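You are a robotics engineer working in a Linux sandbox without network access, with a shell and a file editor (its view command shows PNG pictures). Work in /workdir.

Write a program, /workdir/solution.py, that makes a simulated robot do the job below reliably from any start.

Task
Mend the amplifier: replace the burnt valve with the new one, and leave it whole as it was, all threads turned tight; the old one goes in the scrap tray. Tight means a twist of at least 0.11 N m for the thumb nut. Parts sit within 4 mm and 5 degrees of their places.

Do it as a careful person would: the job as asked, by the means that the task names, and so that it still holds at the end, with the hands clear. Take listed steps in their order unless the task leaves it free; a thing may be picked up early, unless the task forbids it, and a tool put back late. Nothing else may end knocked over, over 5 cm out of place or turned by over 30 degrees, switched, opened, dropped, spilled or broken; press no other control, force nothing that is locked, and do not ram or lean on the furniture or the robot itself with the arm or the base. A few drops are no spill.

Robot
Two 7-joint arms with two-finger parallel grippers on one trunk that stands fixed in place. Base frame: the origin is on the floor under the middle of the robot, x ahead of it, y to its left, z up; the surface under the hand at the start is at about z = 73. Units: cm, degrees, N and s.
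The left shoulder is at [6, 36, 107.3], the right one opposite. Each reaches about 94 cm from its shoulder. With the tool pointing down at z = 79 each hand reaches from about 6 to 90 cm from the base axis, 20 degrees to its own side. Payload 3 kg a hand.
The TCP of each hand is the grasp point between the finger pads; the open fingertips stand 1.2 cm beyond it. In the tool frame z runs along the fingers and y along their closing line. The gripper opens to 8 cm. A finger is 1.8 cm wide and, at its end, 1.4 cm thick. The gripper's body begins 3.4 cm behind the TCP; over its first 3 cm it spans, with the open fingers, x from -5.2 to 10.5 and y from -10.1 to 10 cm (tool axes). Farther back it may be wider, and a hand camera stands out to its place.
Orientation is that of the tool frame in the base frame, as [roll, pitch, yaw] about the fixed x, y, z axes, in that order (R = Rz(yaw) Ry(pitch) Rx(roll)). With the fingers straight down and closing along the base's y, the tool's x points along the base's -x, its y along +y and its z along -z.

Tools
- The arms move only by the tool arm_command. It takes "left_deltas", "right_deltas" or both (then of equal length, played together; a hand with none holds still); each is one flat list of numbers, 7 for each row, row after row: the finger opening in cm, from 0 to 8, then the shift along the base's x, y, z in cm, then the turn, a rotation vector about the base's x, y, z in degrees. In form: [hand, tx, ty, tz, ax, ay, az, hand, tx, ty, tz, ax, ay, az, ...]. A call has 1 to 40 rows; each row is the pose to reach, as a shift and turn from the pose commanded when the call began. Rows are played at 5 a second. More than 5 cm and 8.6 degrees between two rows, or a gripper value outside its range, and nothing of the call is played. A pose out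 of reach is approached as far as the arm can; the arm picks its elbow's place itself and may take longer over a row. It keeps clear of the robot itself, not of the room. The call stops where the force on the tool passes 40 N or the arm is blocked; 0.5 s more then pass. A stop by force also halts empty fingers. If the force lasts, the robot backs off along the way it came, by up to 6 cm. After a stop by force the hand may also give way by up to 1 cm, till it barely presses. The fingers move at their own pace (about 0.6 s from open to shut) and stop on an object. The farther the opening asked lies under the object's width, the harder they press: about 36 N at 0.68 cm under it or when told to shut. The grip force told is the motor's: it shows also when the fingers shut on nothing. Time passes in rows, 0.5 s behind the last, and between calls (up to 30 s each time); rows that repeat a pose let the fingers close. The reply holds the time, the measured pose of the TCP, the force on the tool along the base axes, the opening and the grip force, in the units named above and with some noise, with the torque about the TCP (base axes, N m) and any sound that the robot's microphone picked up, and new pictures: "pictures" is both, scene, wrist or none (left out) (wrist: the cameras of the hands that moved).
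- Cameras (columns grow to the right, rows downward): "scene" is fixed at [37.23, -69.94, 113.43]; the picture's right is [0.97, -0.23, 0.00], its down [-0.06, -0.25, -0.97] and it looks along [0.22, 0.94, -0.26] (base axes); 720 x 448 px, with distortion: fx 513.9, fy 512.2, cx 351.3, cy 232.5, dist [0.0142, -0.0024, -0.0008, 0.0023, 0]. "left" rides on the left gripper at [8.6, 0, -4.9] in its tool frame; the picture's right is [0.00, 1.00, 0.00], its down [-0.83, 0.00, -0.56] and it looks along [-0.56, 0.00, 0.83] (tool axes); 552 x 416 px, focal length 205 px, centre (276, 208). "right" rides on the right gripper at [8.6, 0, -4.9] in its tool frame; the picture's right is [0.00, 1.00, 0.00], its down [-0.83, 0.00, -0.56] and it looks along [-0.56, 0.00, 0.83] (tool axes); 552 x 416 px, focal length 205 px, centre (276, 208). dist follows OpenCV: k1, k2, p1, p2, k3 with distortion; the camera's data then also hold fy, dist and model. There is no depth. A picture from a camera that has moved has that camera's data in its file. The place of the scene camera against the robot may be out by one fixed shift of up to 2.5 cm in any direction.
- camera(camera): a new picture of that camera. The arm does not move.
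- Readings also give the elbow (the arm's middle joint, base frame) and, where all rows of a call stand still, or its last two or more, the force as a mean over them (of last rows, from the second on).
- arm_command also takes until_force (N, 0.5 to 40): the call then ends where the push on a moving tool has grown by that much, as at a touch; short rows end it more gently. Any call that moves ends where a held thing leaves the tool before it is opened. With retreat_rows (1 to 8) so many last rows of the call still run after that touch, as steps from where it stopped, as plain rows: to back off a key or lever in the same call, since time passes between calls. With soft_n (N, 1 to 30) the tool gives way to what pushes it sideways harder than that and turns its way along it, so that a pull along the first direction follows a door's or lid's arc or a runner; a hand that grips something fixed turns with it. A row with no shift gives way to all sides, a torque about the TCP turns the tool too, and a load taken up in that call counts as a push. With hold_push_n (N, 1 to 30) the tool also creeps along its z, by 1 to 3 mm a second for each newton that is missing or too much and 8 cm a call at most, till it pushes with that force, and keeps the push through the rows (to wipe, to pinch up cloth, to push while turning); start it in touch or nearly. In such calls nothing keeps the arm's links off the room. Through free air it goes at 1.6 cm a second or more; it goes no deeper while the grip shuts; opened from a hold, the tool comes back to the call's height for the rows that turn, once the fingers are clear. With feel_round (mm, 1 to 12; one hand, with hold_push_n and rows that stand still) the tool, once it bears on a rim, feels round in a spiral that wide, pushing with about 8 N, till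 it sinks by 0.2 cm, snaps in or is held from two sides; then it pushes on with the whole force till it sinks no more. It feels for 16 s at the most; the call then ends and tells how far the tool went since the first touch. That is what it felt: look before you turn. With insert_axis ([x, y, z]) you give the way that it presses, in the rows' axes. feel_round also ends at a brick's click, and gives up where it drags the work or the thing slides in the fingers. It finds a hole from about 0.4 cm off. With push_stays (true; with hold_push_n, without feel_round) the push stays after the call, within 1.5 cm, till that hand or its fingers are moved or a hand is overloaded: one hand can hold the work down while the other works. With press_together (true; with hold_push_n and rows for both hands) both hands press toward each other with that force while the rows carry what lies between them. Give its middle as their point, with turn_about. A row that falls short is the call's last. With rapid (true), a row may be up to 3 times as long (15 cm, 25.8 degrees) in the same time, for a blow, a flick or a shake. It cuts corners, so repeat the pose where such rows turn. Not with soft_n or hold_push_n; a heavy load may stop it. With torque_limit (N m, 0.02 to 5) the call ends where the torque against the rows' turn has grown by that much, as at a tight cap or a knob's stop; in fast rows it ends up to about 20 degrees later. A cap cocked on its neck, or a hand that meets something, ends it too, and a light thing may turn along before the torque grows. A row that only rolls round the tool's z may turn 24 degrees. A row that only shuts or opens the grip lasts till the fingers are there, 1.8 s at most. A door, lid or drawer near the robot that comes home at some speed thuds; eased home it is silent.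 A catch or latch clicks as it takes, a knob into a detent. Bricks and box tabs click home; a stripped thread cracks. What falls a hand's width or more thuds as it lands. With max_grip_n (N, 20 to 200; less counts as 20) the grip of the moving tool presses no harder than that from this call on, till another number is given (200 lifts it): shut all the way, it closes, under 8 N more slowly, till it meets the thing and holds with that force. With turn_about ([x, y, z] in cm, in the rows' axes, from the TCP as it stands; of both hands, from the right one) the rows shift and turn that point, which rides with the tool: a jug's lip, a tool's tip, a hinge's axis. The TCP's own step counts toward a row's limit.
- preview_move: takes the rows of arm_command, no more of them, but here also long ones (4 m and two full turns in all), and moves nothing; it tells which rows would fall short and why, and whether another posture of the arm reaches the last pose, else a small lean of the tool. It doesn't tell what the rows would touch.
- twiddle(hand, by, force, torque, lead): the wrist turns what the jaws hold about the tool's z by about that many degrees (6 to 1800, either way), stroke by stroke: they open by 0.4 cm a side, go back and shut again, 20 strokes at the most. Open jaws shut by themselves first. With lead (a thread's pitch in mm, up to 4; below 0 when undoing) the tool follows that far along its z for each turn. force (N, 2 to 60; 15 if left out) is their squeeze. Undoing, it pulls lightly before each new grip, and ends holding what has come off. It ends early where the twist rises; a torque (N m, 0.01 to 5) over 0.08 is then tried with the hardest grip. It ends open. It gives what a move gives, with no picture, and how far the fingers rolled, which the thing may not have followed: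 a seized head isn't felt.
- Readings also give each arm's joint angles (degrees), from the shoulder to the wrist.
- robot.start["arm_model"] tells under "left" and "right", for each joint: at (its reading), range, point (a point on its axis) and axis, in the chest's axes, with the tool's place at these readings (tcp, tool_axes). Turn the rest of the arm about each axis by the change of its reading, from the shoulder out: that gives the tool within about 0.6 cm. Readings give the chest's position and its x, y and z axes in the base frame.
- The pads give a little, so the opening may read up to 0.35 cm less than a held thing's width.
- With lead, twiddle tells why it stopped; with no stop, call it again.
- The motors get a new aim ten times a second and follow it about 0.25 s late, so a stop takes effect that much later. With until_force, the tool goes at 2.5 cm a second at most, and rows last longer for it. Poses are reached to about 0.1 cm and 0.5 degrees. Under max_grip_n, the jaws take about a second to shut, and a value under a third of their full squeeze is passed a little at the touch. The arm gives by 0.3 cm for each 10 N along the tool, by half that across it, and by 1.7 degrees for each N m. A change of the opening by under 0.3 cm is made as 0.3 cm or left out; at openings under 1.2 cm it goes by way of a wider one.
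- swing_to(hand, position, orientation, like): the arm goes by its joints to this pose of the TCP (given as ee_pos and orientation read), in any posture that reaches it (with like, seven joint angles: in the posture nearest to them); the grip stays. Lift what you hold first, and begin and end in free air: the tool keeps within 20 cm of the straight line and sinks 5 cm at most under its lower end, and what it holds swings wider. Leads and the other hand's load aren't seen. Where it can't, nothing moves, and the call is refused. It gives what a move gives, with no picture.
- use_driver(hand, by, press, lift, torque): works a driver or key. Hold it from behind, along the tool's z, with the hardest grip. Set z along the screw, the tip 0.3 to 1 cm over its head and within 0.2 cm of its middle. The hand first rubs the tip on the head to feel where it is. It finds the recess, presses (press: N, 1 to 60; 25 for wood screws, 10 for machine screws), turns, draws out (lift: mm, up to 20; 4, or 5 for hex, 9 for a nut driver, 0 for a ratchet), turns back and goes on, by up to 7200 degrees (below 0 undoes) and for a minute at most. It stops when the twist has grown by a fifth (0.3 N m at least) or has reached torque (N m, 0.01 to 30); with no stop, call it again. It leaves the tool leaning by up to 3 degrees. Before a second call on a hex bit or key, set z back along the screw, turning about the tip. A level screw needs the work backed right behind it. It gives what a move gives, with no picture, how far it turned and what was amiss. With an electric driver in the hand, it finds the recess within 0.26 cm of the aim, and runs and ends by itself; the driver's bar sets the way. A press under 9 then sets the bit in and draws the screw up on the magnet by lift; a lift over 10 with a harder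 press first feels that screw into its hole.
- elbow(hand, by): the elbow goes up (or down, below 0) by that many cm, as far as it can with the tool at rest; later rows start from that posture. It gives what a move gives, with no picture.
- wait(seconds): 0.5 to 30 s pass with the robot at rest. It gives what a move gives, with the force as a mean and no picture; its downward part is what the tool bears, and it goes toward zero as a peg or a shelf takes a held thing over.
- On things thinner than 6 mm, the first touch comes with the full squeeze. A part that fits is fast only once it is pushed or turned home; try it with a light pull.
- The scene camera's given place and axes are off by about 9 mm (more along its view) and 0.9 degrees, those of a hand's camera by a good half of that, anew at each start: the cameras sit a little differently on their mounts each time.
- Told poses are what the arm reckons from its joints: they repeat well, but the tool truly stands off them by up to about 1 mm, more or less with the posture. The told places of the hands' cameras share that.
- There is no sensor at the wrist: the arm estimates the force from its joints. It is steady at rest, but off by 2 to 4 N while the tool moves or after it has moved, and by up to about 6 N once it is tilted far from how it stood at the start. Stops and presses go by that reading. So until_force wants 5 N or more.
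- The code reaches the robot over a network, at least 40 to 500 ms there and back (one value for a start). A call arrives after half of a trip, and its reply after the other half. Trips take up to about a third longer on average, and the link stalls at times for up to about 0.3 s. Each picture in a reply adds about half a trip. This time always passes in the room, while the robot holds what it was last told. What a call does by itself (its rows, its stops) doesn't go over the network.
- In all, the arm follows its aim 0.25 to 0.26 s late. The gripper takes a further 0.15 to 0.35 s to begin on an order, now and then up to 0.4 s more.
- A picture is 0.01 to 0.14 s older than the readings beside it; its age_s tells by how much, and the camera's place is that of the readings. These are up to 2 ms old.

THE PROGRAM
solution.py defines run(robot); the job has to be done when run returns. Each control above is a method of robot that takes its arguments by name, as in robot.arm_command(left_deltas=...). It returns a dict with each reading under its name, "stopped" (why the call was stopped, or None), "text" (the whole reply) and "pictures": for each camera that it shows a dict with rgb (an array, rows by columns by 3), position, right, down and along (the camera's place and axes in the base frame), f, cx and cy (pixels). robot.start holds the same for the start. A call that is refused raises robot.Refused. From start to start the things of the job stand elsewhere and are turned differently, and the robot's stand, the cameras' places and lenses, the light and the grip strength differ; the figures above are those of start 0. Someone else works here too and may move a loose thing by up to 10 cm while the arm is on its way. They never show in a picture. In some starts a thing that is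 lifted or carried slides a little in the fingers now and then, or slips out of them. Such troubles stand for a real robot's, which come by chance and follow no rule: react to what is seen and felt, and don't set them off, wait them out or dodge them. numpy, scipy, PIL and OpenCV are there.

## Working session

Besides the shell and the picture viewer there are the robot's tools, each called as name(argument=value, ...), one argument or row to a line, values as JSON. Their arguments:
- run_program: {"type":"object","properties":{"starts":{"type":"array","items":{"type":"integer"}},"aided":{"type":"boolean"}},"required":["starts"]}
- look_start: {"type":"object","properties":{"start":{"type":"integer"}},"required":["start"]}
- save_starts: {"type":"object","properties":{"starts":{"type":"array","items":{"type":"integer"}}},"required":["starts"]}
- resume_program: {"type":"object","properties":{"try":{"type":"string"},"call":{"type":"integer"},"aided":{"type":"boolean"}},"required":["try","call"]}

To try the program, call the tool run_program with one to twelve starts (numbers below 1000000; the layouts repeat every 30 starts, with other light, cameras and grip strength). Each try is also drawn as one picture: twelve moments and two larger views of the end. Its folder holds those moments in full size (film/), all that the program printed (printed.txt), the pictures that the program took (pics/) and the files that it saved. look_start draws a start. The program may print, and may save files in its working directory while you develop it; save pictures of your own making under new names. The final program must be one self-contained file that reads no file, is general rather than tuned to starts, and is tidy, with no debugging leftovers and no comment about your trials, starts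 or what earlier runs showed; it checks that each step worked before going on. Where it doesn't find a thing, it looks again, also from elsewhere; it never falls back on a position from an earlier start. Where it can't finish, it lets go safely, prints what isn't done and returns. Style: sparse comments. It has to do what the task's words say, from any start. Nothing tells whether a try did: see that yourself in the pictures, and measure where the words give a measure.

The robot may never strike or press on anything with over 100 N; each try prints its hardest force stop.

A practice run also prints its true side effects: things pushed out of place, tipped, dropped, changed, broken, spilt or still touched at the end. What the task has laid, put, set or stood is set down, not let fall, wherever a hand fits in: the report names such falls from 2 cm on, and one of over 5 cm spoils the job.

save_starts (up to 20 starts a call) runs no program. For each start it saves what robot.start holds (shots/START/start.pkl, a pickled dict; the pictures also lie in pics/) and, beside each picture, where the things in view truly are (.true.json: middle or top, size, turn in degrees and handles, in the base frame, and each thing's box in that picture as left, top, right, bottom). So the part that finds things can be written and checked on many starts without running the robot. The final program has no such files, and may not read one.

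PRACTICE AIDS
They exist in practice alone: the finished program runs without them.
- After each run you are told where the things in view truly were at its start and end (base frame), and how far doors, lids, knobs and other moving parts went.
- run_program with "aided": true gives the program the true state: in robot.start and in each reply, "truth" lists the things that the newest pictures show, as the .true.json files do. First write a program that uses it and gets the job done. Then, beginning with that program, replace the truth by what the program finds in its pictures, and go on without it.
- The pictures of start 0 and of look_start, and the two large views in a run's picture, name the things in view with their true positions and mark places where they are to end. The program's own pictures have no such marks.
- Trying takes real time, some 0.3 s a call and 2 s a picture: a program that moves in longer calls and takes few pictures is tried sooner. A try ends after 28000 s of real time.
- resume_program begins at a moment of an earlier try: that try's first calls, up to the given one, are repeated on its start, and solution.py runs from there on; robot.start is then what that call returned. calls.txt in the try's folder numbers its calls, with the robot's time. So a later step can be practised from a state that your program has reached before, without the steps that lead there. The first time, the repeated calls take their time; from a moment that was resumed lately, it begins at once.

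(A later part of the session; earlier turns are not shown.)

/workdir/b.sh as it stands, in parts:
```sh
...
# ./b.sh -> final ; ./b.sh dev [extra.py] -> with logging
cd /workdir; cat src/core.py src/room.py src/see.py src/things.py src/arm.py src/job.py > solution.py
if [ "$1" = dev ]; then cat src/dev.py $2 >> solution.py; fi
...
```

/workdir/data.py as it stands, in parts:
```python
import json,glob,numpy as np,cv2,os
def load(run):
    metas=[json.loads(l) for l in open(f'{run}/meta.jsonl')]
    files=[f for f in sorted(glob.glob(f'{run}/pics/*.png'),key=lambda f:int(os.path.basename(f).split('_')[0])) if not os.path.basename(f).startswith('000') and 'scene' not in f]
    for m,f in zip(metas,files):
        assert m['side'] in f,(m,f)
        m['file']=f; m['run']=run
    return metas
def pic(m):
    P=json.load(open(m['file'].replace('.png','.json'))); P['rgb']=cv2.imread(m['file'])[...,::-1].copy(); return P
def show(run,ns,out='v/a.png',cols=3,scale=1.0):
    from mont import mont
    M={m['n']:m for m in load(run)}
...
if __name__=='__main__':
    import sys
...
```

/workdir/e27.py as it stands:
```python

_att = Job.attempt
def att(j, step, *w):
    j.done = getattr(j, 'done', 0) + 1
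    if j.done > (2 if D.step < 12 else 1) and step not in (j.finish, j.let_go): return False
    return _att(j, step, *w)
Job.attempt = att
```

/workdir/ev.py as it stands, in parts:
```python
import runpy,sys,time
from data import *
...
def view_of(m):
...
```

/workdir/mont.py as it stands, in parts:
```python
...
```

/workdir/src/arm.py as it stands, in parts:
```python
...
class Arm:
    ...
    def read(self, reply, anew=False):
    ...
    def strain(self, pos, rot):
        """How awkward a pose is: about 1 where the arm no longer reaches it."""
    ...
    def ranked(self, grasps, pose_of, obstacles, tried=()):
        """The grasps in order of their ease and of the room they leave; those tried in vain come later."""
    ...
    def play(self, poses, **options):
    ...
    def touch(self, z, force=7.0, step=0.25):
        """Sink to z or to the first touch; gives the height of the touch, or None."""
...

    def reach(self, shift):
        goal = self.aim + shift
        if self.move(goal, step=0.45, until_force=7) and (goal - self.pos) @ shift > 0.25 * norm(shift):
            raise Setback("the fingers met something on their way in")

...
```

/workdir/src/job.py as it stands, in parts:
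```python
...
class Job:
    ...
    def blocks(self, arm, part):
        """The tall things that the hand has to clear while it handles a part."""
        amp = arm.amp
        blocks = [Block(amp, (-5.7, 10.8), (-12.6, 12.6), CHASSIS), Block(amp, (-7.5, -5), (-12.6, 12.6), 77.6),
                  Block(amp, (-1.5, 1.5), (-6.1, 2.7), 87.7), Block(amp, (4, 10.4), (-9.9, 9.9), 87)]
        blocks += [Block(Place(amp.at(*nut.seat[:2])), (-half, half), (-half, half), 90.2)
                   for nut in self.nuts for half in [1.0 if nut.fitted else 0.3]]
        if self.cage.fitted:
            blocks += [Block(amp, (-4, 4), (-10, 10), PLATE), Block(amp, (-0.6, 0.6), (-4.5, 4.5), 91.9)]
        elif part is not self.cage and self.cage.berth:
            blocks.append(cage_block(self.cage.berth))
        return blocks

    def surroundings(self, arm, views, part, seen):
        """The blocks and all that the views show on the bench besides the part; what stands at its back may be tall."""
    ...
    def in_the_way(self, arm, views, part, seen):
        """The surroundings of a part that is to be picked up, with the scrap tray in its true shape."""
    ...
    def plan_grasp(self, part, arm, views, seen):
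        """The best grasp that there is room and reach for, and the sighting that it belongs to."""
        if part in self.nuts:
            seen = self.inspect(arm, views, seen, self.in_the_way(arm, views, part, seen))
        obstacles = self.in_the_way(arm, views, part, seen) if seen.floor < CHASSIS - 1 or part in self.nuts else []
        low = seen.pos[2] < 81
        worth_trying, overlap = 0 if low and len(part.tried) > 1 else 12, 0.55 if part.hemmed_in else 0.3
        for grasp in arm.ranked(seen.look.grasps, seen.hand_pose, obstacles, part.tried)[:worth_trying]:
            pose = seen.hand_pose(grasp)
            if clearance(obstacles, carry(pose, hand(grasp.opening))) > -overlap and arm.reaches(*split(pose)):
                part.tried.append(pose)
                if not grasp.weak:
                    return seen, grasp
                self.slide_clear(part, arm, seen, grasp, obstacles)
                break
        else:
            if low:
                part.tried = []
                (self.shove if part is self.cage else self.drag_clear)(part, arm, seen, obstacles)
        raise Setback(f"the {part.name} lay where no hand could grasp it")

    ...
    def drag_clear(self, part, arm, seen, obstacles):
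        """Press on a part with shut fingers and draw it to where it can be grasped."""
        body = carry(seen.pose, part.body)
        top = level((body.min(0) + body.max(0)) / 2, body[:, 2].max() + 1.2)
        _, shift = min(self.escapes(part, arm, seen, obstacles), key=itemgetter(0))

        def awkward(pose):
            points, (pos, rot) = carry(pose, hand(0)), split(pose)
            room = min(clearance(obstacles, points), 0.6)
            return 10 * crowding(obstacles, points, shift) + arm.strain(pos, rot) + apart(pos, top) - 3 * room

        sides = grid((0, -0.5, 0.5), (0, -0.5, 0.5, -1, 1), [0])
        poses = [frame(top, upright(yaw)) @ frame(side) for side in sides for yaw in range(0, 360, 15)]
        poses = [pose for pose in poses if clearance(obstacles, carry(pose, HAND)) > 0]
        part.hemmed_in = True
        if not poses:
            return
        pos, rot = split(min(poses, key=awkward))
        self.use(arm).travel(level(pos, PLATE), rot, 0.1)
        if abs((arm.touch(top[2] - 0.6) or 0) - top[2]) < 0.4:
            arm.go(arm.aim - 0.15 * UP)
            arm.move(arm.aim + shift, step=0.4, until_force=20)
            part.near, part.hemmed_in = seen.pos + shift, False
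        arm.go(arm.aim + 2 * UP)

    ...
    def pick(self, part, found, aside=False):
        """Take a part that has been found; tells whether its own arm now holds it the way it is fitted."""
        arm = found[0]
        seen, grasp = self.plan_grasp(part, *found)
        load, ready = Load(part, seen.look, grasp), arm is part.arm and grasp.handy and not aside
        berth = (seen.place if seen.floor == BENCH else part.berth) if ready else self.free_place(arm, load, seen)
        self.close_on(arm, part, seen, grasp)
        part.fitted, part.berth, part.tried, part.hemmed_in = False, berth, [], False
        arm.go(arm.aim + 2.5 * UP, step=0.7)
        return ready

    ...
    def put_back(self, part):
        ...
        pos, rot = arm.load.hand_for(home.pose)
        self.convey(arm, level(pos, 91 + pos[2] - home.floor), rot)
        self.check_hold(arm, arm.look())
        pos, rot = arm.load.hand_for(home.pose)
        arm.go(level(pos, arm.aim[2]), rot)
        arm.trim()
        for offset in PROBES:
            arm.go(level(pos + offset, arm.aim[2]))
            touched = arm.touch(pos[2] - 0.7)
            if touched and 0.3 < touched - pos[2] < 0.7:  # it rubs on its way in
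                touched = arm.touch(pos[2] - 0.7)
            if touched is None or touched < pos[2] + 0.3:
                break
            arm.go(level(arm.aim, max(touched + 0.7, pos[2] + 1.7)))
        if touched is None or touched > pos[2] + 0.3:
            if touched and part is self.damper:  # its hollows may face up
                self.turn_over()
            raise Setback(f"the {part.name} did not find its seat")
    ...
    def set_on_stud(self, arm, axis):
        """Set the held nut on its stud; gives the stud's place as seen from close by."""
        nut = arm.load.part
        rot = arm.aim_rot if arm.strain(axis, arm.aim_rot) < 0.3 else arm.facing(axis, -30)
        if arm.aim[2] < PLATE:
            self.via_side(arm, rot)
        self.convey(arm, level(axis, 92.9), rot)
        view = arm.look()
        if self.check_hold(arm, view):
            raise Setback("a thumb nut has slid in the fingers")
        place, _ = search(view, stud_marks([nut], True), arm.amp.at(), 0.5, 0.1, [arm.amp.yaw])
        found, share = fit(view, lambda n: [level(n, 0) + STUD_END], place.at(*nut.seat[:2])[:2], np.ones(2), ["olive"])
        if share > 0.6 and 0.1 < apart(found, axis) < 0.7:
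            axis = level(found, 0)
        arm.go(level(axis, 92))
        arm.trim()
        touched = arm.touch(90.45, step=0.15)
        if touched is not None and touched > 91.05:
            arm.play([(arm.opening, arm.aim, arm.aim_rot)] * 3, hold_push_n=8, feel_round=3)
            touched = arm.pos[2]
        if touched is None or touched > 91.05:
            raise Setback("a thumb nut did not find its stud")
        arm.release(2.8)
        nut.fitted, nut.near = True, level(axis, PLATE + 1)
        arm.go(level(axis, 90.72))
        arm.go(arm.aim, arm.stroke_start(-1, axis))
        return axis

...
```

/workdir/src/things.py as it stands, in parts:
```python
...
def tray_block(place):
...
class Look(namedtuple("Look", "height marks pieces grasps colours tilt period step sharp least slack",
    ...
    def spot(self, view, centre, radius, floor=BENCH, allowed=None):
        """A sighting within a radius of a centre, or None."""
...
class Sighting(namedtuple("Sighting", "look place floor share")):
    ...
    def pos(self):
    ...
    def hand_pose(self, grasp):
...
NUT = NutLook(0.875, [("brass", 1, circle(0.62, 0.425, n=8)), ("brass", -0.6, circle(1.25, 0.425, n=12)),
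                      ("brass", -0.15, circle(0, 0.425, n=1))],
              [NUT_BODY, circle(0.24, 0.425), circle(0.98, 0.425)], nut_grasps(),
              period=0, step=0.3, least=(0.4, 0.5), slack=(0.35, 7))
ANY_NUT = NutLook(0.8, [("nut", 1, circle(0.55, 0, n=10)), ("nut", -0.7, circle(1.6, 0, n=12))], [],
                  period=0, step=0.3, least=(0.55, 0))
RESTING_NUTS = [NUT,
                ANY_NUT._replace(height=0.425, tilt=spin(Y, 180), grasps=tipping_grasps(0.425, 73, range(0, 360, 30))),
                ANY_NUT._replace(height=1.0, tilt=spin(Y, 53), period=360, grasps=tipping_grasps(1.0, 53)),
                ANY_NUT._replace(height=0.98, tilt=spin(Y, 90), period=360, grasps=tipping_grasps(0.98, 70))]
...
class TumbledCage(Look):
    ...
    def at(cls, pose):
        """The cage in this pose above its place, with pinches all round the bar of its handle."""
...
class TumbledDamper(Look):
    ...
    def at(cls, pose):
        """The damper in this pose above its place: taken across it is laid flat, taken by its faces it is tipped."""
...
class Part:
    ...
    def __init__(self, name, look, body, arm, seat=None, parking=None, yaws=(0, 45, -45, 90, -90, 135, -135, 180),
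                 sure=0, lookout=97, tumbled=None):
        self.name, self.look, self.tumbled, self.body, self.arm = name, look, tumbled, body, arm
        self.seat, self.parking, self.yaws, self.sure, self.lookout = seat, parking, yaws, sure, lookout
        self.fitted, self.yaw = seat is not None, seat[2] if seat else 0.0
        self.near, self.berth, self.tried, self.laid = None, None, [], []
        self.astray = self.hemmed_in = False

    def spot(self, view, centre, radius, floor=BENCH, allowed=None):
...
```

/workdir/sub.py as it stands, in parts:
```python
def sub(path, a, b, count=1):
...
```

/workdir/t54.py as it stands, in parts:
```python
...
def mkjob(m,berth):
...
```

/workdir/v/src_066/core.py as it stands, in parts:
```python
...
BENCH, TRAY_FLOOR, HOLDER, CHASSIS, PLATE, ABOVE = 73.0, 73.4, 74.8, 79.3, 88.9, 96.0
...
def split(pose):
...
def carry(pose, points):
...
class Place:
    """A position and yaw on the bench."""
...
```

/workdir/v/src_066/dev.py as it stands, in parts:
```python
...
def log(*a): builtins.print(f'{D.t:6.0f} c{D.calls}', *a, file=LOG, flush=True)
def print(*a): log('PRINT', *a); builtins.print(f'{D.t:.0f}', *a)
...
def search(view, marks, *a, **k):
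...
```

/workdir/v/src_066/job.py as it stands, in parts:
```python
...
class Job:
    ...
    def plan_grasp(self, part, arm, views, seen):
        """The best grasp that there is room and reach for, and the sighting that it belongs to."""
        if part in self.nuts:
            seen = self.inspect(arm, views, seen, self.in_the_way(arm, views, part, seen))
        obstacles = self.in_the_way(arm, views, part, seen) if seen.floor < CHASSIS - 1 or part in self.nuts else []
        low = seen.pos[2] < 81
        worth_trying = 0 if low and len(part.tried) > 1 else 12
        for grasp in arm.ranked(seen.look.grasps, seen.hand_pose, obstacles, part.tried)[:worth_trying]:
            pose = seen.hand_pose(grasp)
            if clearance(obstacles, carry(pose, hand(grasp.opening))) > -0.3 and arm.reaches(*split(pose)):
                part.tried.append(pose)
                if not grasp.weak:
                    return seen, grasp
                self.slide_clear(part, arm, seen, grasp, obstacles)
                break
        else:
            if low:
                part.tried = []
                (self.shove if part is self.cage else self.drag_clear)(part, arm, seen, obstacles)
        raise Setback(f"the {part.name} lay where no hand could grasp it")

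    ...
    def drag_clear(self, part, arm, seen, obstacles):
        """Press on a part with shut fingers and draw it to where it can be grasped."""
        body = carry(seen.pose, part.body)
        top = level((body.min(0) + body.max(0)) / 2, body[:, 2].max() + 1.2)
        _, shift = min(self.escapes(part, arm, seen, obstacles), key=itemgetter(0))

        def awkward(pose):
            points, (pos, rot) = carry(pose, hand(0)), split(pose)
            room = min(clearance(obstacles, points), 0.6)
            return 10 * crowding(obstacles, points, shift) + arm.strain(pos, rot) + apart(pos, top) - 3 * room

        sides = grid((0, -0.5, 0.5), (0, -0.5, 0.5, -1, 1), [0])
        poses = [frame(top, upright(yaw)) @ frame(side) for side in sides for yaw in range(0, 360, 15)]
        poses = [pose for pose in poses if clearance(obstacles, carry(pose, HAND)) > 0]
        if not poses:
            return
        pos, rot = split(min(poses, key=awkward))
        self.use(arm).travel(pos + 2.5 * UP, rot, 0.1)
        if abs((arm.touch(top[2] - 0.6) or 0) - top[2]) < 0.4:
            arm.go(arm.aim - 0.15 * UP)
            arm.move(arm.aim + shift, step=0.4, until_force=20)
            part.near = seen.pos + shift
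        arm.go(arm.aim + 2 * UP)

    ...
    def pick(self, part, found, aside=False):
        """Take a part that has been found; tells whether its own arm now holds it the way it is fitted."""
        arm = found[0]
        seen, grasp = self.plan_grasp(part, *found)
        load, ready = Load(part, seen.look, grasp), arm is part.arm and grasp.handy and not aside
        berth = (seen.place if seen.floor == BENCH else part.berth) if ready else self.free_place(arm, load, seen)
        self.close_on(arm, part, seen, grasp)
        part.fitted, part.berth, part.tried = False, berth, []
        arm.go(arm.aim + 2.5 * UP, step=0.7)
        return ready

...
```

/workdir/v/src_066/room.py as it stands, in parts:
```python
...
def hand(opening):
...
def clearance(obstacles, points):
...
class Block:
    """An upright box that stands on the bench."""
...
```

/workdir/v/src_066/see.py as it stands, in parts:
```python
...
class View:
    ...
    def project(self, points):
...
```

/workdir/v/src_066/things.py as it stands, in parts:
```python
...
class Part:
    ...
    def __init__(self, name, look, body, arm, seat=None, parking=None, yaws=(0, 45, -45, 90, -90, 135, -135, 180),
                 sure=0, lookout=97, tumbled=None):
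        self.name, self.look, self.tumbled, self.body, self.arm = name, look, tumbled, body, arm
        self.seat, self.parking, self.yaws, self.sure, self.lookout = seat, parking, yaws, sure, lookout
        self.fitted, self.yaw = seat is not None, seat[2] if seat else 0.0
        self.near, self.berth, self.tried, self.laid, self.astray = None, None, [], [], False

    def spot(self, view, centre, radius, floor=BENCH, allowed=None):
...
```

```bash
cd /workdir; grep -v "check_amp\|find left" runs/070_start159/log.txt | cut -c1-170 | head -70
```

```text
  1050 c449 STEP 13 thumb nut
  1070 c462   #5 inspect 3 ? [68.23, 18.13, 73.98] yaw -17.5 share 0.67 | err [0.23, -0.07] z 74.0 yaw -116.0 tilt 90
  1070 c462   dragged thumb nut [68.02, 18.27, 82.5] [68.08, 17.98, 73.8]
  1070 c462 PRINT Setback: the thumb nut lay where no hand could grasp it
  1103 c478   #9 inspect 1 ? [68.23, 18.13, 73.42] yaw 0.0 share 0.72 | err [0.23, -0.07] z 74.0 yaw -116.0 tilt 90
  1103 c479    preview every row is in reach ['every row is in reach', 'pictures', 'stopped', 'text', 'truth']
  1112 c484    preview every row is in reach 
  1112 c484   #10 berth [49.1, 26.4] 180.0
  1118 c487   #11 again ? [68.23, 18.13, 73.42] yaw 0.0 share 0.72 | err [0.23, -0.07] z 74.0 yaw -116.0 tilt 90
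  1120 c489   #12 again ? [68.23, 18.13, 73.42] yaw 0.0 share 0.72 | err [0.23, -0.07] z 74.0 yaw -116.0 tilt 90
  1126 c492   bad grip 1.29
  1127 c493 PRINT Setback: the fingers did not get hold of the thumb nut
  1156 c508   #16 inspect 3 ? [68.46, 18.06, 73.98] yaw 360.5 share 0.69 | err [0.26, 0.06] z 74.0 yaw -91.0 tilt 90
  1164 c513   #17 berth [49.1, 27.9] 0.0
  1171 c516   #18 again ? [68.46, 18.06, 73.98] yaw 360.5 share 0.69 | err [0.26, 0.06] z 74.0 yaw -91.0 tilt 90
  1172 c517    stop left [68.34, 18.01, 79.15] the force on the tool passed its limit at 40 N (the readings are from 
  1172 c517 PRINT Setback: the left hand did not get where it was sent
  1199 c530    POSTURE left True [68.0, 18.0, 98.0] [-42.0, 29.5, 55.7, 117.3, 40.6, 32.0, -102.0]
  1200 c532   #22 inspect 3 ? [68.43, 18.06, 73.98] yaw 3.5 share 0.71 | err [0.23, 0.06] z 74.0 yaw -91.0 tilt 90
  1215 c535    swing left
  1229 c538    stop left [67.86, 19.08, 79.87] touch
  1230 c539   dragged thumb nut [67.82, 19.1, 81.89] [68.23, 18.11, 73.8]
  1230 c539 PRINT Setback: the thumb nut lay where no hand could grasp it
  1258 c554   #26 inspect 3 ? [68.46, 18.06, 73.98] yaw 357.0 share 0.68 | err [0.26, 0.06] z 74.0 yaw -91.0 tilt 90
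  1258 c555    preview left hand would fall short: row 13, 14, 15, 16, 17 (row 13: joint 2, 7 at its end (1 is at the shoulder); short by 0.2 cm and 40.0 
  1280 c559    stop left [67.97, 19.13, 79.83] touch
  1281 c560   dragged thumb nut [67.93, 19.15, 81.83] [68.36, 18.01, 73.8]
  1281 c560 PRINT Setback: the thumb nut lay where no hand could grasp it
  1309 c575   #30 inspect 3 ? [68.44, 18.04, 73.98] yaw 0.0 share 0.70 | err [0.24, 0.04] z 74.0 yaw -91.0 tilt 90
  1309 c575   dragged thumb nut [68.2, 18.01, 92.34] [68.24, 18.04, 73.8]
  1309 c575 PRINT Setback: the thumb nut lay where no hand could grasp it
  1343 c590   #34 inspect 3 ? [68.45, 18.09, 73.98] yaw 364.0 share 0.71 | err [0.25, 0.09] z 74.0 yaw -91.0 tilt 90
  1352 c597   #35 berth [47.6, 30.9] 0.0
  1359 c600   #36 again ? [68.45, 18.09, 73.98] yaw 364.0 share 0.71 | err [0.25, 0.09] z 74.0 yaw -91.0 tilt 90
  1361 c601    resid left [0.11, 0.04, 1.07] [-0.6, -0.9, 0.0] [68.0, 18.0, 78.0] q [-17.1, 45.6, 32.0, 106.4, -11.9, 31.1, -116.0]
  1362 c602    stop left [68.51, 18.18, 79.54] the force on the tool passed its limit at 47 N (the readings are from 
  1362 c602 PRINT Setback: the left hand did not get where it was sent
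  1391 c617   #40 inspect 3 ? [68.46, 18.06, 73.98] yaw 0.0 share 0.73 | err [0.26, 0.06] z 74.0 yaw -91.0 tilt 90
  1400 c624   #41 berth [52.1, 29.4] 0.0
  1407 c627   #42 again ? [68.46, 18.06, 73.98] yaw 0.0 share 0.73 | err [0.26, 0.06] z 74.0 yaw -91.0 tilt 90
  1409 c628    stop left [68.32, 18.04, 79.15] the force on the tool passed its limit at 40 N (the readings are from 
  1409 c628 PRINT Setback: the left hand did not get where it was sent
  1436 c643   #46 inspect 3 ? [68.46, 18.08, 73.98] yaw 0.0 share 0.66 | err [0.26, 0.08] z 74.0 yaw -91.0 tilt 90
  1436 c643   dragged thumb nut [68.01, 18.02, 90.98] [68.21, 18.13, 73.8]
  1436 c643 PRINT Setback: the thumb nut lay where no hand could grasp it
  1468 c656    POSTURE left True [68.0, 18.0, 98.0] [-49.0, 35.5, 63.7, 118.6, 28.6, 27.9, -94.1]
  1470 c658   #50 inspect 1 ? [68.24, 18.11, 74.27] yaw 0.0 share 0.66 | err [0.04, 0.11] z 74.0 yaw -91.0 tilt 90
  1480 c662    swing left
  1482 c666   #51 berth [49.1, 26.4] 90.0
  1491 c669   #52 again ? [68.24, 18.11, 74.27] yaw 0.0 share 0.66 | err [0.04, 0.11] z 74.0 yaw -91.0 tilt 90
  1493 c670    resid left [0.01, -0.02, 0.54] [-0.1, -0.4, -0.0] [68.0, 18.0, 79.0] q [-9.2, 41.1, 23.9, 110.6, -23.6, 24.0, -105.8]
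  1494 c671    resid left [0.03, -0.01, 0.53] [-0.4, -0.1, -0.2] [68.0, 18.0, 79.0] q [-9.7, 41.3, 24.4, 110.3, -23.3, 24.5, -106.5]
  1494 c672   #53 again ? [68.24, 18.11, 74.27] yaw 0.0 share 0.66 | err [0.04, 0.11] z 74.0 yaw -91.0 tilt 90
  1496 c673    stop left [68.12, 18.27, 79.7] touch
  1496 c673 PRINT Setback: the fingers met something on their way in
  1523 c688   #57 inspect 3 ? [68.44, 18.04, 73.98] yaw 3.5 share 0.73 | err [0.24, 0.04] z 74.0 yaw -91.0 tilt 90
  1532 c695   #58 berth [50.6, 32.4] 0.0
  1539 c698   #59 again ? [68.44, 18.04, 73.98] yaw 3.5 share 0.73 | err [0.24, 0.04] z 74.0 yaw -91.0 tilt 90
  1541 c699    stop left [68.2, 18.04, 79.23] the force on the tool passed its limit at 40 N (the readings are from 
  1541 c699 PRINT Setback: the left hand did not get where it was sent
  1566 c712    POSTURE left True [68.0, 18.0, 98.0] [-45.7, 32.4, 59.9, 117.7, 34.4, 30.3, -98.0]
  1568 c714   #63 inspect 1 ? [68.5, 18.04, 73.42] yaw 0.0 share 0.71 | err [0.3, 0.04] z 74.0 yaw -91.0 tilt 90
  1568 c714   dragged thumb nut [68.15, 18.24, 90.49] [68.2, 18.04, 73.8]
  1568 c714 PRINT Setback: the thumb nut lay where no hand could grasp it
  1589 c720    swing left
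  1606 c729    POSTURE left True [68.0, 18.0, 98.0] [-53.1, 41.2, 68.4, 119.1, 15.9, 26.2, -85.5]
  1608 c731   #67 inspect 3 ? [68.47, 18.04, 73.98] yaw 0.0 share 0.73 | err [0.27, 0.04] z 74.0 yaw -91.0 tilt 90
  1620 c735    swing left
  1622 c738   #68 berth [49.1, 27.9] 0.0
  1630 c741   #69 again ? [68.47, 18.04, 73.98] yaw 0.0 share 0.73 | err [0.27, 0.04] z 74.0 yaw -91.0 tilt 90
```

```bash
cd /workdir && cut -c1-170 runs/071_start1032/log.txt | head -75
```

```text
   762 c318 STEP 10 valve damper
   767 c321   #1 check_amp [-0.06, 0.0] -0.0 alike 0.74
   770 c323   #2 find left DAMPER [43.07, 48.57, 74.5] yaw -0.3 share 1.00 | err [0.07, -0.03] z 73.7 yaw 0.0 tilt 0
   770 c324    preview every row is in reach ['every row is in reach', 'pictures', 'stopped', 'text', 'truth']
   775 c327   #3 again DAMPER [43.08, 48.55, 74.5] yaw -0.3 share 1.00 | err [0.08, -0.05] z 73.7 yaw 0.0 tilt 0
   776 c329   #4 again DAMPER [43.07, 48.56, 74.5] yaw -0.3 share 0.99 | err [0.07, -0.04] z 73.7 yaw 0.0 tilt 0
   781 c331   grip left valve damper 3.94 44.3 [43.08, 48.61, 74.46] handy
   790 c335   #5 hold  pose [0.0, 0.0, -0.1] 0.0 now ([0.0, 0.01, -0.02], 0.1) | true [0.12, 0.05, 0.68] tilt 0
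   798 c339    stop left [58.66, 7.3, 88.28] touch
   799 c340    stop left [58.67, 7.28, 88.27] touch
   803 c343    stop left [58.76, 7.22, 88.77] touch
   807 c346    stop left [58.69, 7.38, 88.76] touch
   811 c349    stop left [58.41, 7.42, 88.79] touch
   816 c352    stop left [58.6, 7.13, 88.27] touch
   817 c353    stop left [58.61, 7.12, 88.27] touch
   821 c356    stop left [59.05, 7.24, 89.21] touch
   825 c359    stop left [58.9, 7.56, 89.03] touch
   829 c362    stop left [58.71, 7.84, 89.27] touch
   833 c365    stop left [58.25, 7.5, 88.97] touch
   837 c368    stop left [58.2, 7.38, 89.03] touch
   841 c371    stop left [58.3, 7.01, 88.88] touch
   845 c374    stop left [58.51, 6.92, 88.92] touch
   849 c377    stop left [58.91, 6.74, 89.22] touch
   863 c383    POSTURE right True [45.0, 0.0, 98.0] [17.5, 11.6, 6.0, 142.6, 111.0, 78.9, -156.4]
   864 c384   grip right valve damper 4.0 44.0 [44.97, 0.02, 97.6] ([4.0, 0.0, 0.8], 'z', [0.0, 1.0, 0.0], 'turn', 90)
   878 c391   grip left valve damper 3.92 43.9 [45.02, 4.01, 98.24] handy
   887 c394   turned over [0.4, -18.1, 11.5, 153.2, 5.0, 44.7, -82.3]
   887 c394 PRINT Setback: the valve damper did not find its seat
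   907 c400    stop left [43.07, 48.53, 74.24] the force on the tool passed its limit at 40 N (the readings are from 
   915 c405   #6 check_amp [-0.02, 0.02] -0.2 alike 0.76
   919 c407   #7 find left DAMPER [42.98, 48.68, 74.5] yaw -0.3 share 1.00 | err [-0.02, -0.02] z 73.7 yaw 0.0 tilt 180
   919 c408    preview every row is in reach 
   923 c411   #8 again DAMPER [42.99, 48.66, 74.5] yaw -0.2 share 1.00 | err [-0.01, -0.04] z 73.7 yaw 0.0 tilt 180
   925 c413   #9 again DAMPER [42.99, 48.69, 74.5] yaw -0.3 share 1.00 | err [-0.01, -0.01] z 73.7 yaw 0.0 tilt 180
   930 c416   grip left valve damper 3.94 44.2 [42.96, 48.61, 74.37] handy
   939 c420   #10 hold SLID pose [-0.02, 0.01, 0.12] -0.0 now ([-0.02, 0.01, 0.12], -0.0) | true [-0.0, 0.04, 0.85] tilt 180
   946 c424    stop left [58.62, 7.28, 89.26] touch
   951 c427    stop left [58.86, 7.33, 89.24] touch
   955 c430    stop left [58.59, 7.56, 89.28] touch
   959 c433    stop left [58.31, 7.27, 89.25] touch
   963 c436    stop left [58.6, 7.03, 89.25] touch
   967 c439    stop left [59.11, 7.3, 89.26] touch
   971 c442    stop left [59.01, 7.66, 89.24] touch
   975 c445    stop left [58.56, 7.82, 89.26] touch
   979 c448    stop left [58.25, 7.7, 89.27] touch
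   983 c451    stop left [58.14, 7.24, 89.27] touch
   987 c454    stop left [58.19, 7.0, 89.25] touch
   991 c457    stop left [58.64, 6.8, 89.26] touch
   995 c460    stop left [58.9, 6.91, 89.25] touch
  1009 c466    POSTURE right True [45.0, 0.0, 98.0] [18.6, 11.6, 4.9, 142.5, 110.9, 79.0, -156.2]
  1010 c467   grip right valve damper 4.0 44.1 [45.0, 0.03, 97.59] ([4.0, 0.0, 0.8], 'z', [-0.0, 1.0, 0.01], 'turn', 90)
  1024 c474   grip left valve damper 3.92 44.0 [45.04, 4.07, 98.49] handy
  1033 c477   turned over [1.1, -18.1, 10.9, 153.3, 4.8, 44.4, -82.0]
  1033 c477 PRINT Setback: the valve damper did not find its seat
  1053 c483    stop left [43.0, 48.69, 74.67] touch
  1062 c488   #11 check_amp [-0.04, 0.0] -0.0 alike 0.74
  1065 c489    POSTURE left True [48.0, 49.0, 97.0] [-59.6, -13.7, 43.3, 146.3, 13.2, 44.7, -26.5]
  1065 c490   #12 find left DAMPER [42.94, 48.62, 74.5] yaw -0.7 share 1.00 | err [0.04, 0.02] z 73.7 yaw -1.0 tilt 0
  1069 c493    POSTURE left True [43.0, 49.0, 96.0] [-56.4, -21.7, 39.5, 154.9, 19.7, 44.3, -33.8]
  1071 c495   #13 again DAMPER [42.95, 48.65, 74.5] yaw -0.7 share 1.00 | err [0.05, 0.05] z 73.7 yaw -1.0 tilt 0
  1073 c497   #14 again DAMPER [42.95, 48.66, 74.5] yaw -0.6 share 0.99 | err [0.05, 0.06] z 73.7 yaw -1.0 tilt 0
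  1077 c499   grip left valve damper 3.94 43.9 [42.85, 48.59, 74.4] handy
  1081 c501    POSTURE left True [43.0, 49.0, 92.0] [-64.5, -17.1, 48.8, 156.3, 21.3, 37.5, -34.6]
  1086 c503   #15 hold  pose [0.0, 0.0, -0.1] 0.0 now ([-0.11, 0.01, -0.08], 0.6) | true [-0.0, 0.0, 0.63] tilt 0
  1094 c507    stop left [58.6, 7.23, 87.93] touch
  1098 c510   #16 again DAMPER [58.61, 7.18, 88.0] yaw -90.2 share 0.98 | err [0.01, -0.02] z 87.3 yaw -90.0 tilt 0
  1098 c510 STEP 11 valve cage
  1102 c513   #17 check_amp [-0.04, 0.0] -0.2 alike 0.71
  1102 c513   #17 again DAMPER [58.62, 7.17, 88.0] yaw -89.9 share 0.98 | err [0.02, -0.03] z 87.3 yaw -90.0 tilt 0
  1105 c515   #18 find left CAGE [59.2, 38.04, 82.7] yaw -44.9 share 0.99 | err [0.0, 0.04] z 79.3 yaw -45.0 tilt 0
  1109 c519   #19 again CAGE [59.18, 38.02, 82.7] yaw -45.0 share 0.99 | err [-0.02, 0.02] z 79.3 yaw -45.0 tilt 0
  1111 c521   #20 again CAGE [59.15, 38.0, 82.7] yaw -45.0 share 0.93 | err [-0.05, 0.0] z 79.3 yaw -45.0 tilt 0
  1117 c524   grip left valve cage 0.92 43.9 [59.16, 38.05, 85.17] handy
  1124 c528   #21 hold  pose [0.0, 0.0, 2.5] 0.0 now ([-0.03, 0.0, 2.5], 0.0) | true [0.08, 0.05, 5.85] tilt 0
  1139 c533    stop left [58.55, 8.95, 91.39] touch
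```

```bash
cd /workdir && cat > t71.py <<'EOF'
from ev import *
M={m['n']:m for m in load('runs/069_start159')}
ims=[]
for n in (72,73,74):
    m=M[n]; V=view_of(m); amp=Place([58.6,4.0],0); s=2
    im=cv2.resize(V.picture['rgb'][...,::-1],None,fx=s,fy=s,interpolation=cv2.INTER_CUBIC)
    im=np.uint8(255*(im/255)**0.55)
    def box(xs,ys,z0,z1,col):
        P=lambda x,y,z:V.project(amp.at(x,y,z))*s
        c=[(xs[0],ys[0]),(xs[1],ys[0]),(xs[1],ys[1]),(xs[0],ys[1])]
        for k in range(4):
            a,b=c[k],c[(k+1)%4]
            for p,q in ((P(*a,z1),P(*b,z1)),(P(*a,z0),P(*a,z1))):
                if max(abs(p).max(),abs(q).max())<4000: cv2.line(im,tuple(map(int,p)),tuple(map(int,q)),col,1,cv2.LINE_AA)
    box((4,10),(3,9.5),79.3,87,(0,0,255)); box((-5.7,10.8),(3,12.6),73,79.3,(0,255,255))
    ims.append(im[:,:720] if n<74 else im[:,100:820])
cv2.imwrite('v/a.png',np.hstack(ims))
EOF
python3 t71.py; python3 - <<'EOF'
import glob,re
out=[]
for f in sorted(glob.glob('/workdir/runs/0[45689][0-9]_*/log.txt')):
    t=open(f).read()
    m=re.search(r'STEP 10 valve damper(.*?)(STEP 11|$)',t,re.S)
    if m:
        z=re.findall(r'stop left \[[\d.-]+, [\d.-]+, (8[789][\d.]*)\]',m[1])
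        if z: out.append((f.split('/')[-2],z[:6]))
print(len(out)); print([o for o in out if len(o[1])>1 or float(o[1][0])>88.1]); print(sorted(float(o[1][0]) for o in out))
EOF
```

```text
67
[('040_start32', ['88.31']), ('044_start32', ['88.23']), ('045_start43', ['88.39', '88.85', '88.45', '87.86']), ('052_start57', ['89.01', '89.02', '89.02', '89.02', '89.01', '89.0']), ('052_start83', ['89.03', '89.01', '89.01', '88.98', '89.0', '88.99']), ('058_start153', ['88.32']), ('059_start160', ['87.09', '87.96']), ('059_start162', ['88.99', '88.98', '88.99', '88.98', '88.96', '88.97']), ('069_start1032', ['88.28', '88.26', '88.63', '88.76', '88.27', '89.03']), ('069_start1041', ['88.29'])]
[87.09, 87.75, 87.83, 87.86, 87.87, 87.88, 87.88, 87.89, 87.89, 87.89, 87.89, 87.89, 87.9, 87.9, 87.9, 87.9, 87.91, 87.91, 87.91, 87.91, 87.92, 87.92, 87.92, 87.92, 87.92, 87.92, 87.92, 87.92, 87.92, 87.93, 87.93, 87.93, 87.93, 87.93, 87.93, 87.93, 87.94, 87.94, 87.94, 87.94, 87.94, 87.94, 87.95, 87.95, 87.95, 87.95, 87.95, 87.95, 87.95, 87.95, 87.95, 87.96, 87.96, 87.96, 87.97, 87.98, 87.98, 87.98, 88.23, 88.28, 88.29, 88.31, 88.32, 88.39, 88.99, 89.01, 89.03]
```

View /workdir/v/a.png

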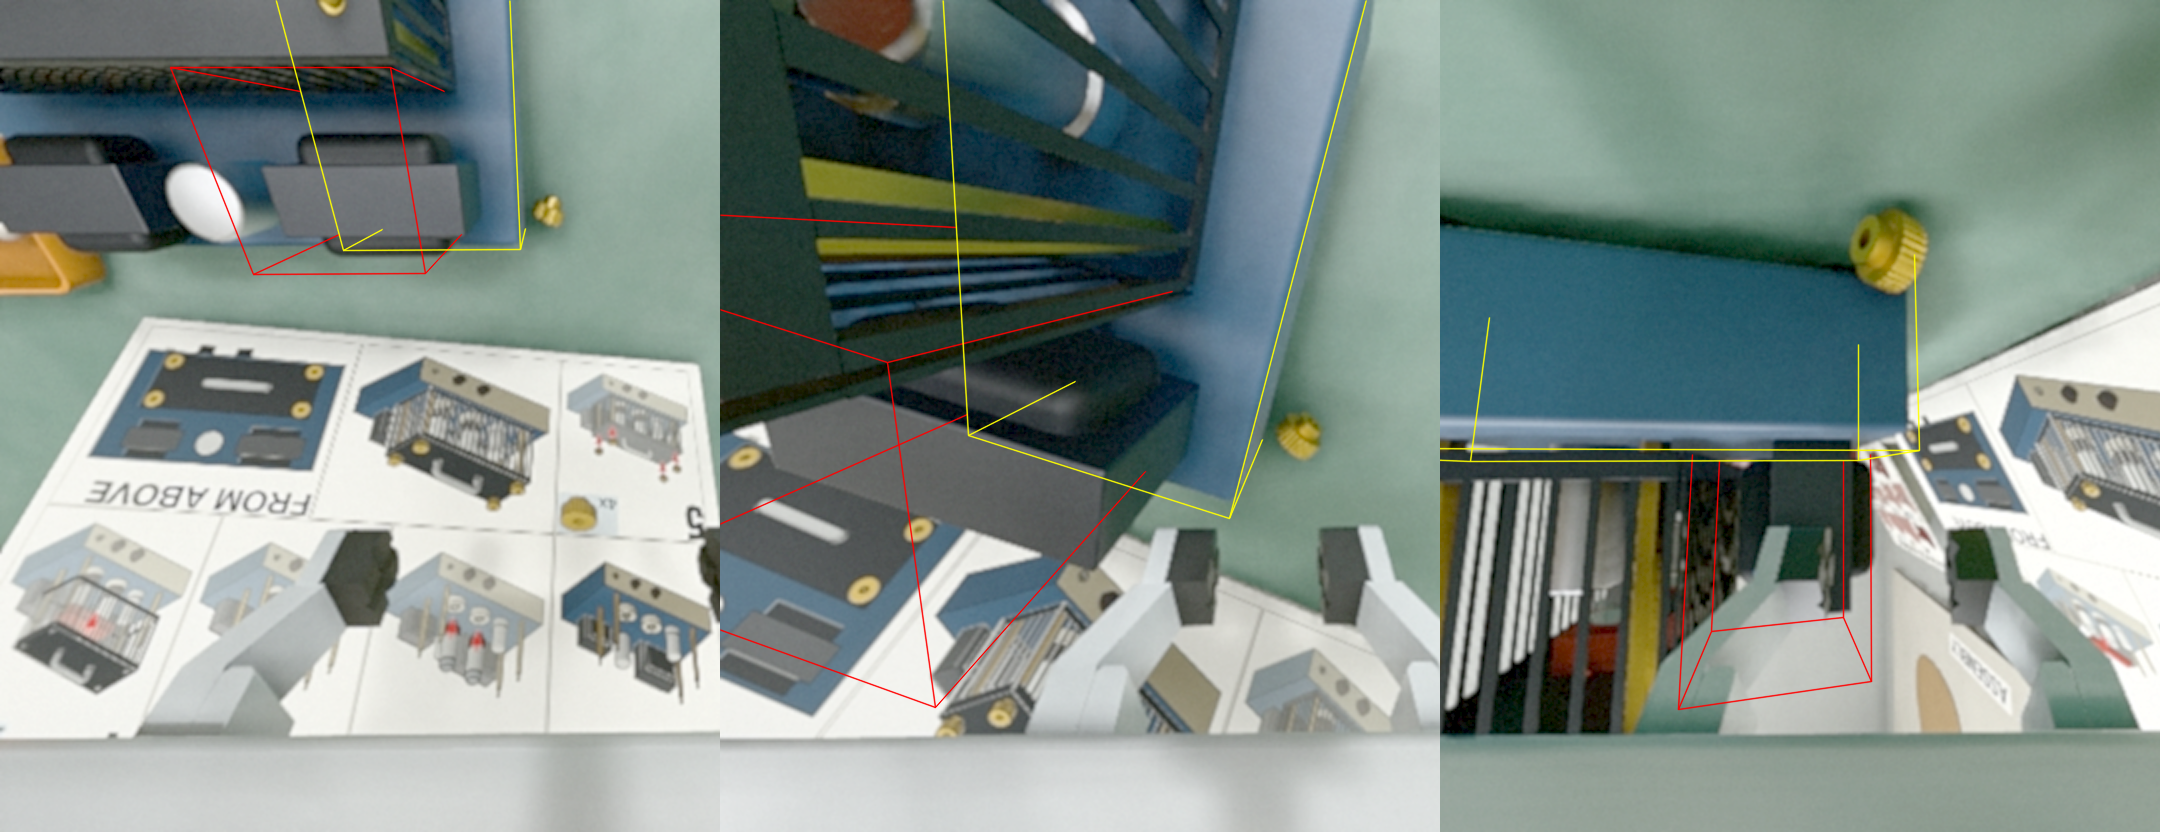

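```bash
cd /workdir && cat > t72.py <<'EOF'
from ev import *
M={m['n']:m for m in load('runs/069_start159')}
amp=Place([58.6,4.0],0); V={n:view_of(M[n]) for n in (72,73,74)}
def tri(obs):
    r=least_squares(lambda p:np.concatenate([V[n].project(amp.at(*p))-np.array(u)/2 for n,u in obs]),[8,10,84]); return r.x.round(2),r.fun.round(1)
print(tri([(72,(458,165)),(73,(383,472))]))
print(tri([(72,(463,236)),(73,(377,570))]))
print(tri([(72,(479,165)),(73,(478,385))]))
def on(n,u,z):
    return least_squares(lambda p:V[n].project(amp.at(*p,z))-np.array(u)/2,[8,5]).x.round(2)
print(on(72,(262,166),84.2),on(72,(118,168),84.2),on(72,(147,233),84.2))
M2=[m for m in M.values() if m['side']=='right' and 'check_amp' in m['tag']]
m=M2[-1]; v=view_of(m); s=2
ims=[]
for m in [m for m in M.values() if m['side']=='right'][1:7]:
    v=view_of(m); im=cv2.resize(v.picture['rgb'][...,::-1],None,fx=1.3,fy=1.3,interpolation=cv2.INTER_CUBIC); im=np.uint8(255*(im/255)**0.55); s=1.3
    def box(xs,ys,z0,z1,col):
        P=lambda x,y,z:v.project(amp.at(x,y,z))*s
        c=[(xs[0],ys[0]),(xs[1],ys[0]),(xs[1],ys[1]),(xs[0],ys[1])]
        for k in range(4):
            a,b=c[k],c[(k+1)%4]
            for p,q in ((P(*a,z1),P(*b,z1)),(P(*a,z0),P(*a,z1))):
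                if max(abs(p).max(),abs(q).max())<4000: cv2.line(im,tuple(map(int,p)),tuple(map(int,q)),col,1,cv2.LINE_AA)
    box((6.8,9.4),(-10.5,10.5),79.3,84.2,(0,0,255)); ims.append(im)
cv2.imwrite('v/a.png',np.vstack([np.hstack(ims[:3]),np.hstack(ims[3:])]))
EOF
python3 t72.py
```

```text
(array([ 6.59, 10.6 , 84.34]), array([-1.1, -0.3,  0.4,  0.3]))
(array([ 9.19, 10.59, 84.22]), array([ 0.6,  0.1, -0.3, -0.2]))
(array([ 6.86, 10.49, 78.35]), array([-1.3, -0.2,  0.8,  0.4]))
[6.64 3.04] [ 6.7  -2.57] [ 9.05 -2.73]
```

View /workdir/v/a.png

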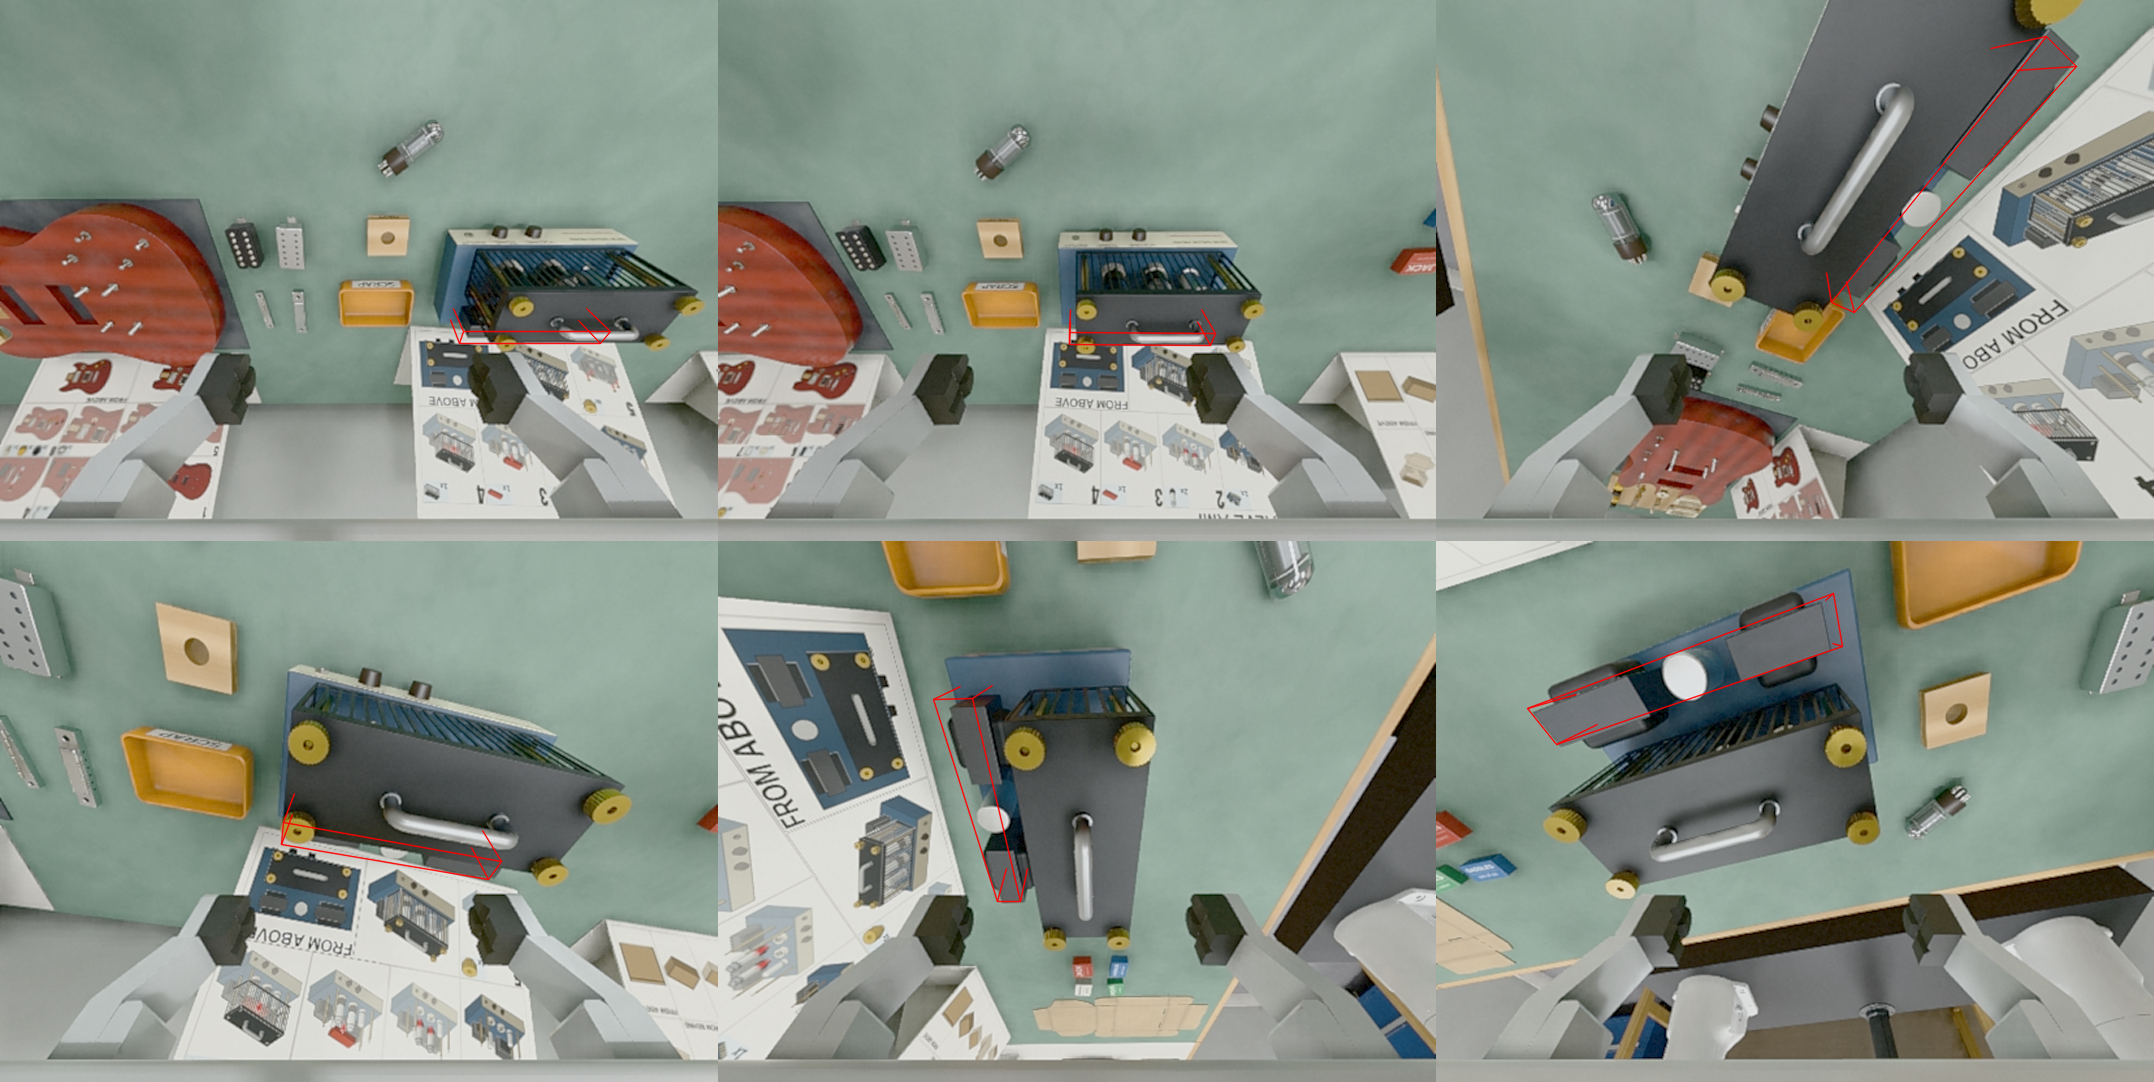

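```bash
cd /workdir && python3 - <<'EOF'
from sub import sub
sub('things.py', '''        self.near, self.berth, self.tried, self.laid = None, None, [], []
        self.astray = self.hemmed_in = False
''', '''        self.near, self.berth, self.tried, self.laid, self.astray = None, None, [], [], False
''')
sub('job.py', '''        worth_trying, overlap = 0 if low and len(part.tried) > 1 else 12, 0.55 if part.hemmed_in else 0.3
''', '''        worth_trying = 0 if low and len(part.tried) > 1 else 12
''')
sub('job.py', "hand(grasp.opening))) > -overlap and", "hand(grasp.opening))) > -0.3 and")
sub('job.py', '''        part.hemmed_in = True
''', '')
sub('job.py', "part.near, part.hemmed_in = seen.pos + shift, False", "part.near = seen.pos + shift")
sub('job.py', "part.fitted, part.berth, part.tried, part.hemmed_in = False, berth, [], False", "part.fitted, part.berth, part.tried = False, berth, []")
sub('job.py', '''Block(amp, (4, 10.4), (-9.9, 9.9), 87)]''', '''Block(amp, (5.2, 10.4), (-9, 9.5), 84.8),
                  Block(amp, (6.5, 9.3), (-10, 10.7), 84.4)]''')
sub('job.py', '''                touched = arm.touch(pos[2] - 0.7)
            if touched is None or''', '''                touched = arm.feel_in()
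            if touched is None or''')
sub('job.py', "# it rubs on its way in", "# caught just short of its seat")
sub('job.py', '''            arm.play([(arm.opening, arm.aim, arm.aim_rot)] * 3, hold_push_n=8, feel_round=3)
            touched = arm.pos[2]
''', '''            touched = arm.feel_in()
''')
sub('arm.py', '''    def reach(self, shift):''', '''    def feel_in(self):
        """Feel round with a light push till the load sinks into place; gives the height that it comes to."""
        self.play([(self.opening, self.aim, self.aim_rot)] * 3, hold_push_n=8, feel_round=3)
        return self.pos[2]

    def reach(self, shift):''')
EOF
cat > t73.py <<'EOF'
from t54 import *
import sys
M={m['n']:m for m in load('runs/069_start159')}
for side,ns in (('left',[n for n,m in M.items() if m['side']=='left' and n==72]),('right',[n for n,m in M.items() if m['side']=='right' and 'find' in m['tag']][:1])):
    print(side,ns,[M[n]['tag'] for n in ns])
    m=M[ns[0]]; J,A=mkjob(m,None); J.cage.fitted=True; nut=J.nuts[1]
    V=[view_of(M[k]) for k in ((72,73,74) if side=='left' else ns)]
    real=ANY_NUT.spot(V[0],np.array([68,18,74.]),3) if side=='left' else None
    obs=J.in_the_way(A,V,nut,real) if real else J.surroundings(A,V,nut,None)+[tray_block(Place([68.3,-19],-90))]
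    for y in (13.6,14.1,14.8,15.5):
        row=''
        for x in (-4,-1,2,5,7,9,11,13):
            cell=''
            for look,yaw in ((NUT,0),(RESTING_NUTS[3],-17),(RESTING_NUTS[3],90)):
                seen=Sighting(look,Place(A.amp.at(x,y*A.sign),yaw),BENCH,1)
                ok=any(clearance(obs,carry(seen.hand_pose(g),hand(g.opening)))>-0.3 and A.strain(*split(seen.hand_pose(g)))<1 for g in A.ranked(look.grasps,seen.hand_pose,obs)[:12])
                c='G'
                if not ok:
                    try: J.drag_clear(nut,A,seen,obs); c='.'
                    except Stop: c='d'
                cell+=c
            row+=cell+' '
        print(y,row,flush=True)
EOF
time python3 t73.py; python3 rs.py 069_start159:449 069_start1032:318 e27.py
```

```text
left [72] ['close_in<find<fetch']
13.6 ... ... ... ... G.G G.G ... ... 
14.1 ... GGG GGG GGG GGG GGG ... ... 
14.8 .d. GGG GGG GGG GGG GGG ... ..G 
15.5 GGG GGG GGG GGG GGG GGG ... GGG 
right [34] ['close_in<find<scrap']
13.6 ... ... ... ... ... ... ... ... 
14.1 ... ... GGG ... ... ... ... ... 
14.8 .dd G.G GGG GGG G.G ... ... ... 
Still running in the background as job /tmp/bash_jobs.1000/6e84e8489c63 (pid 9940).
```

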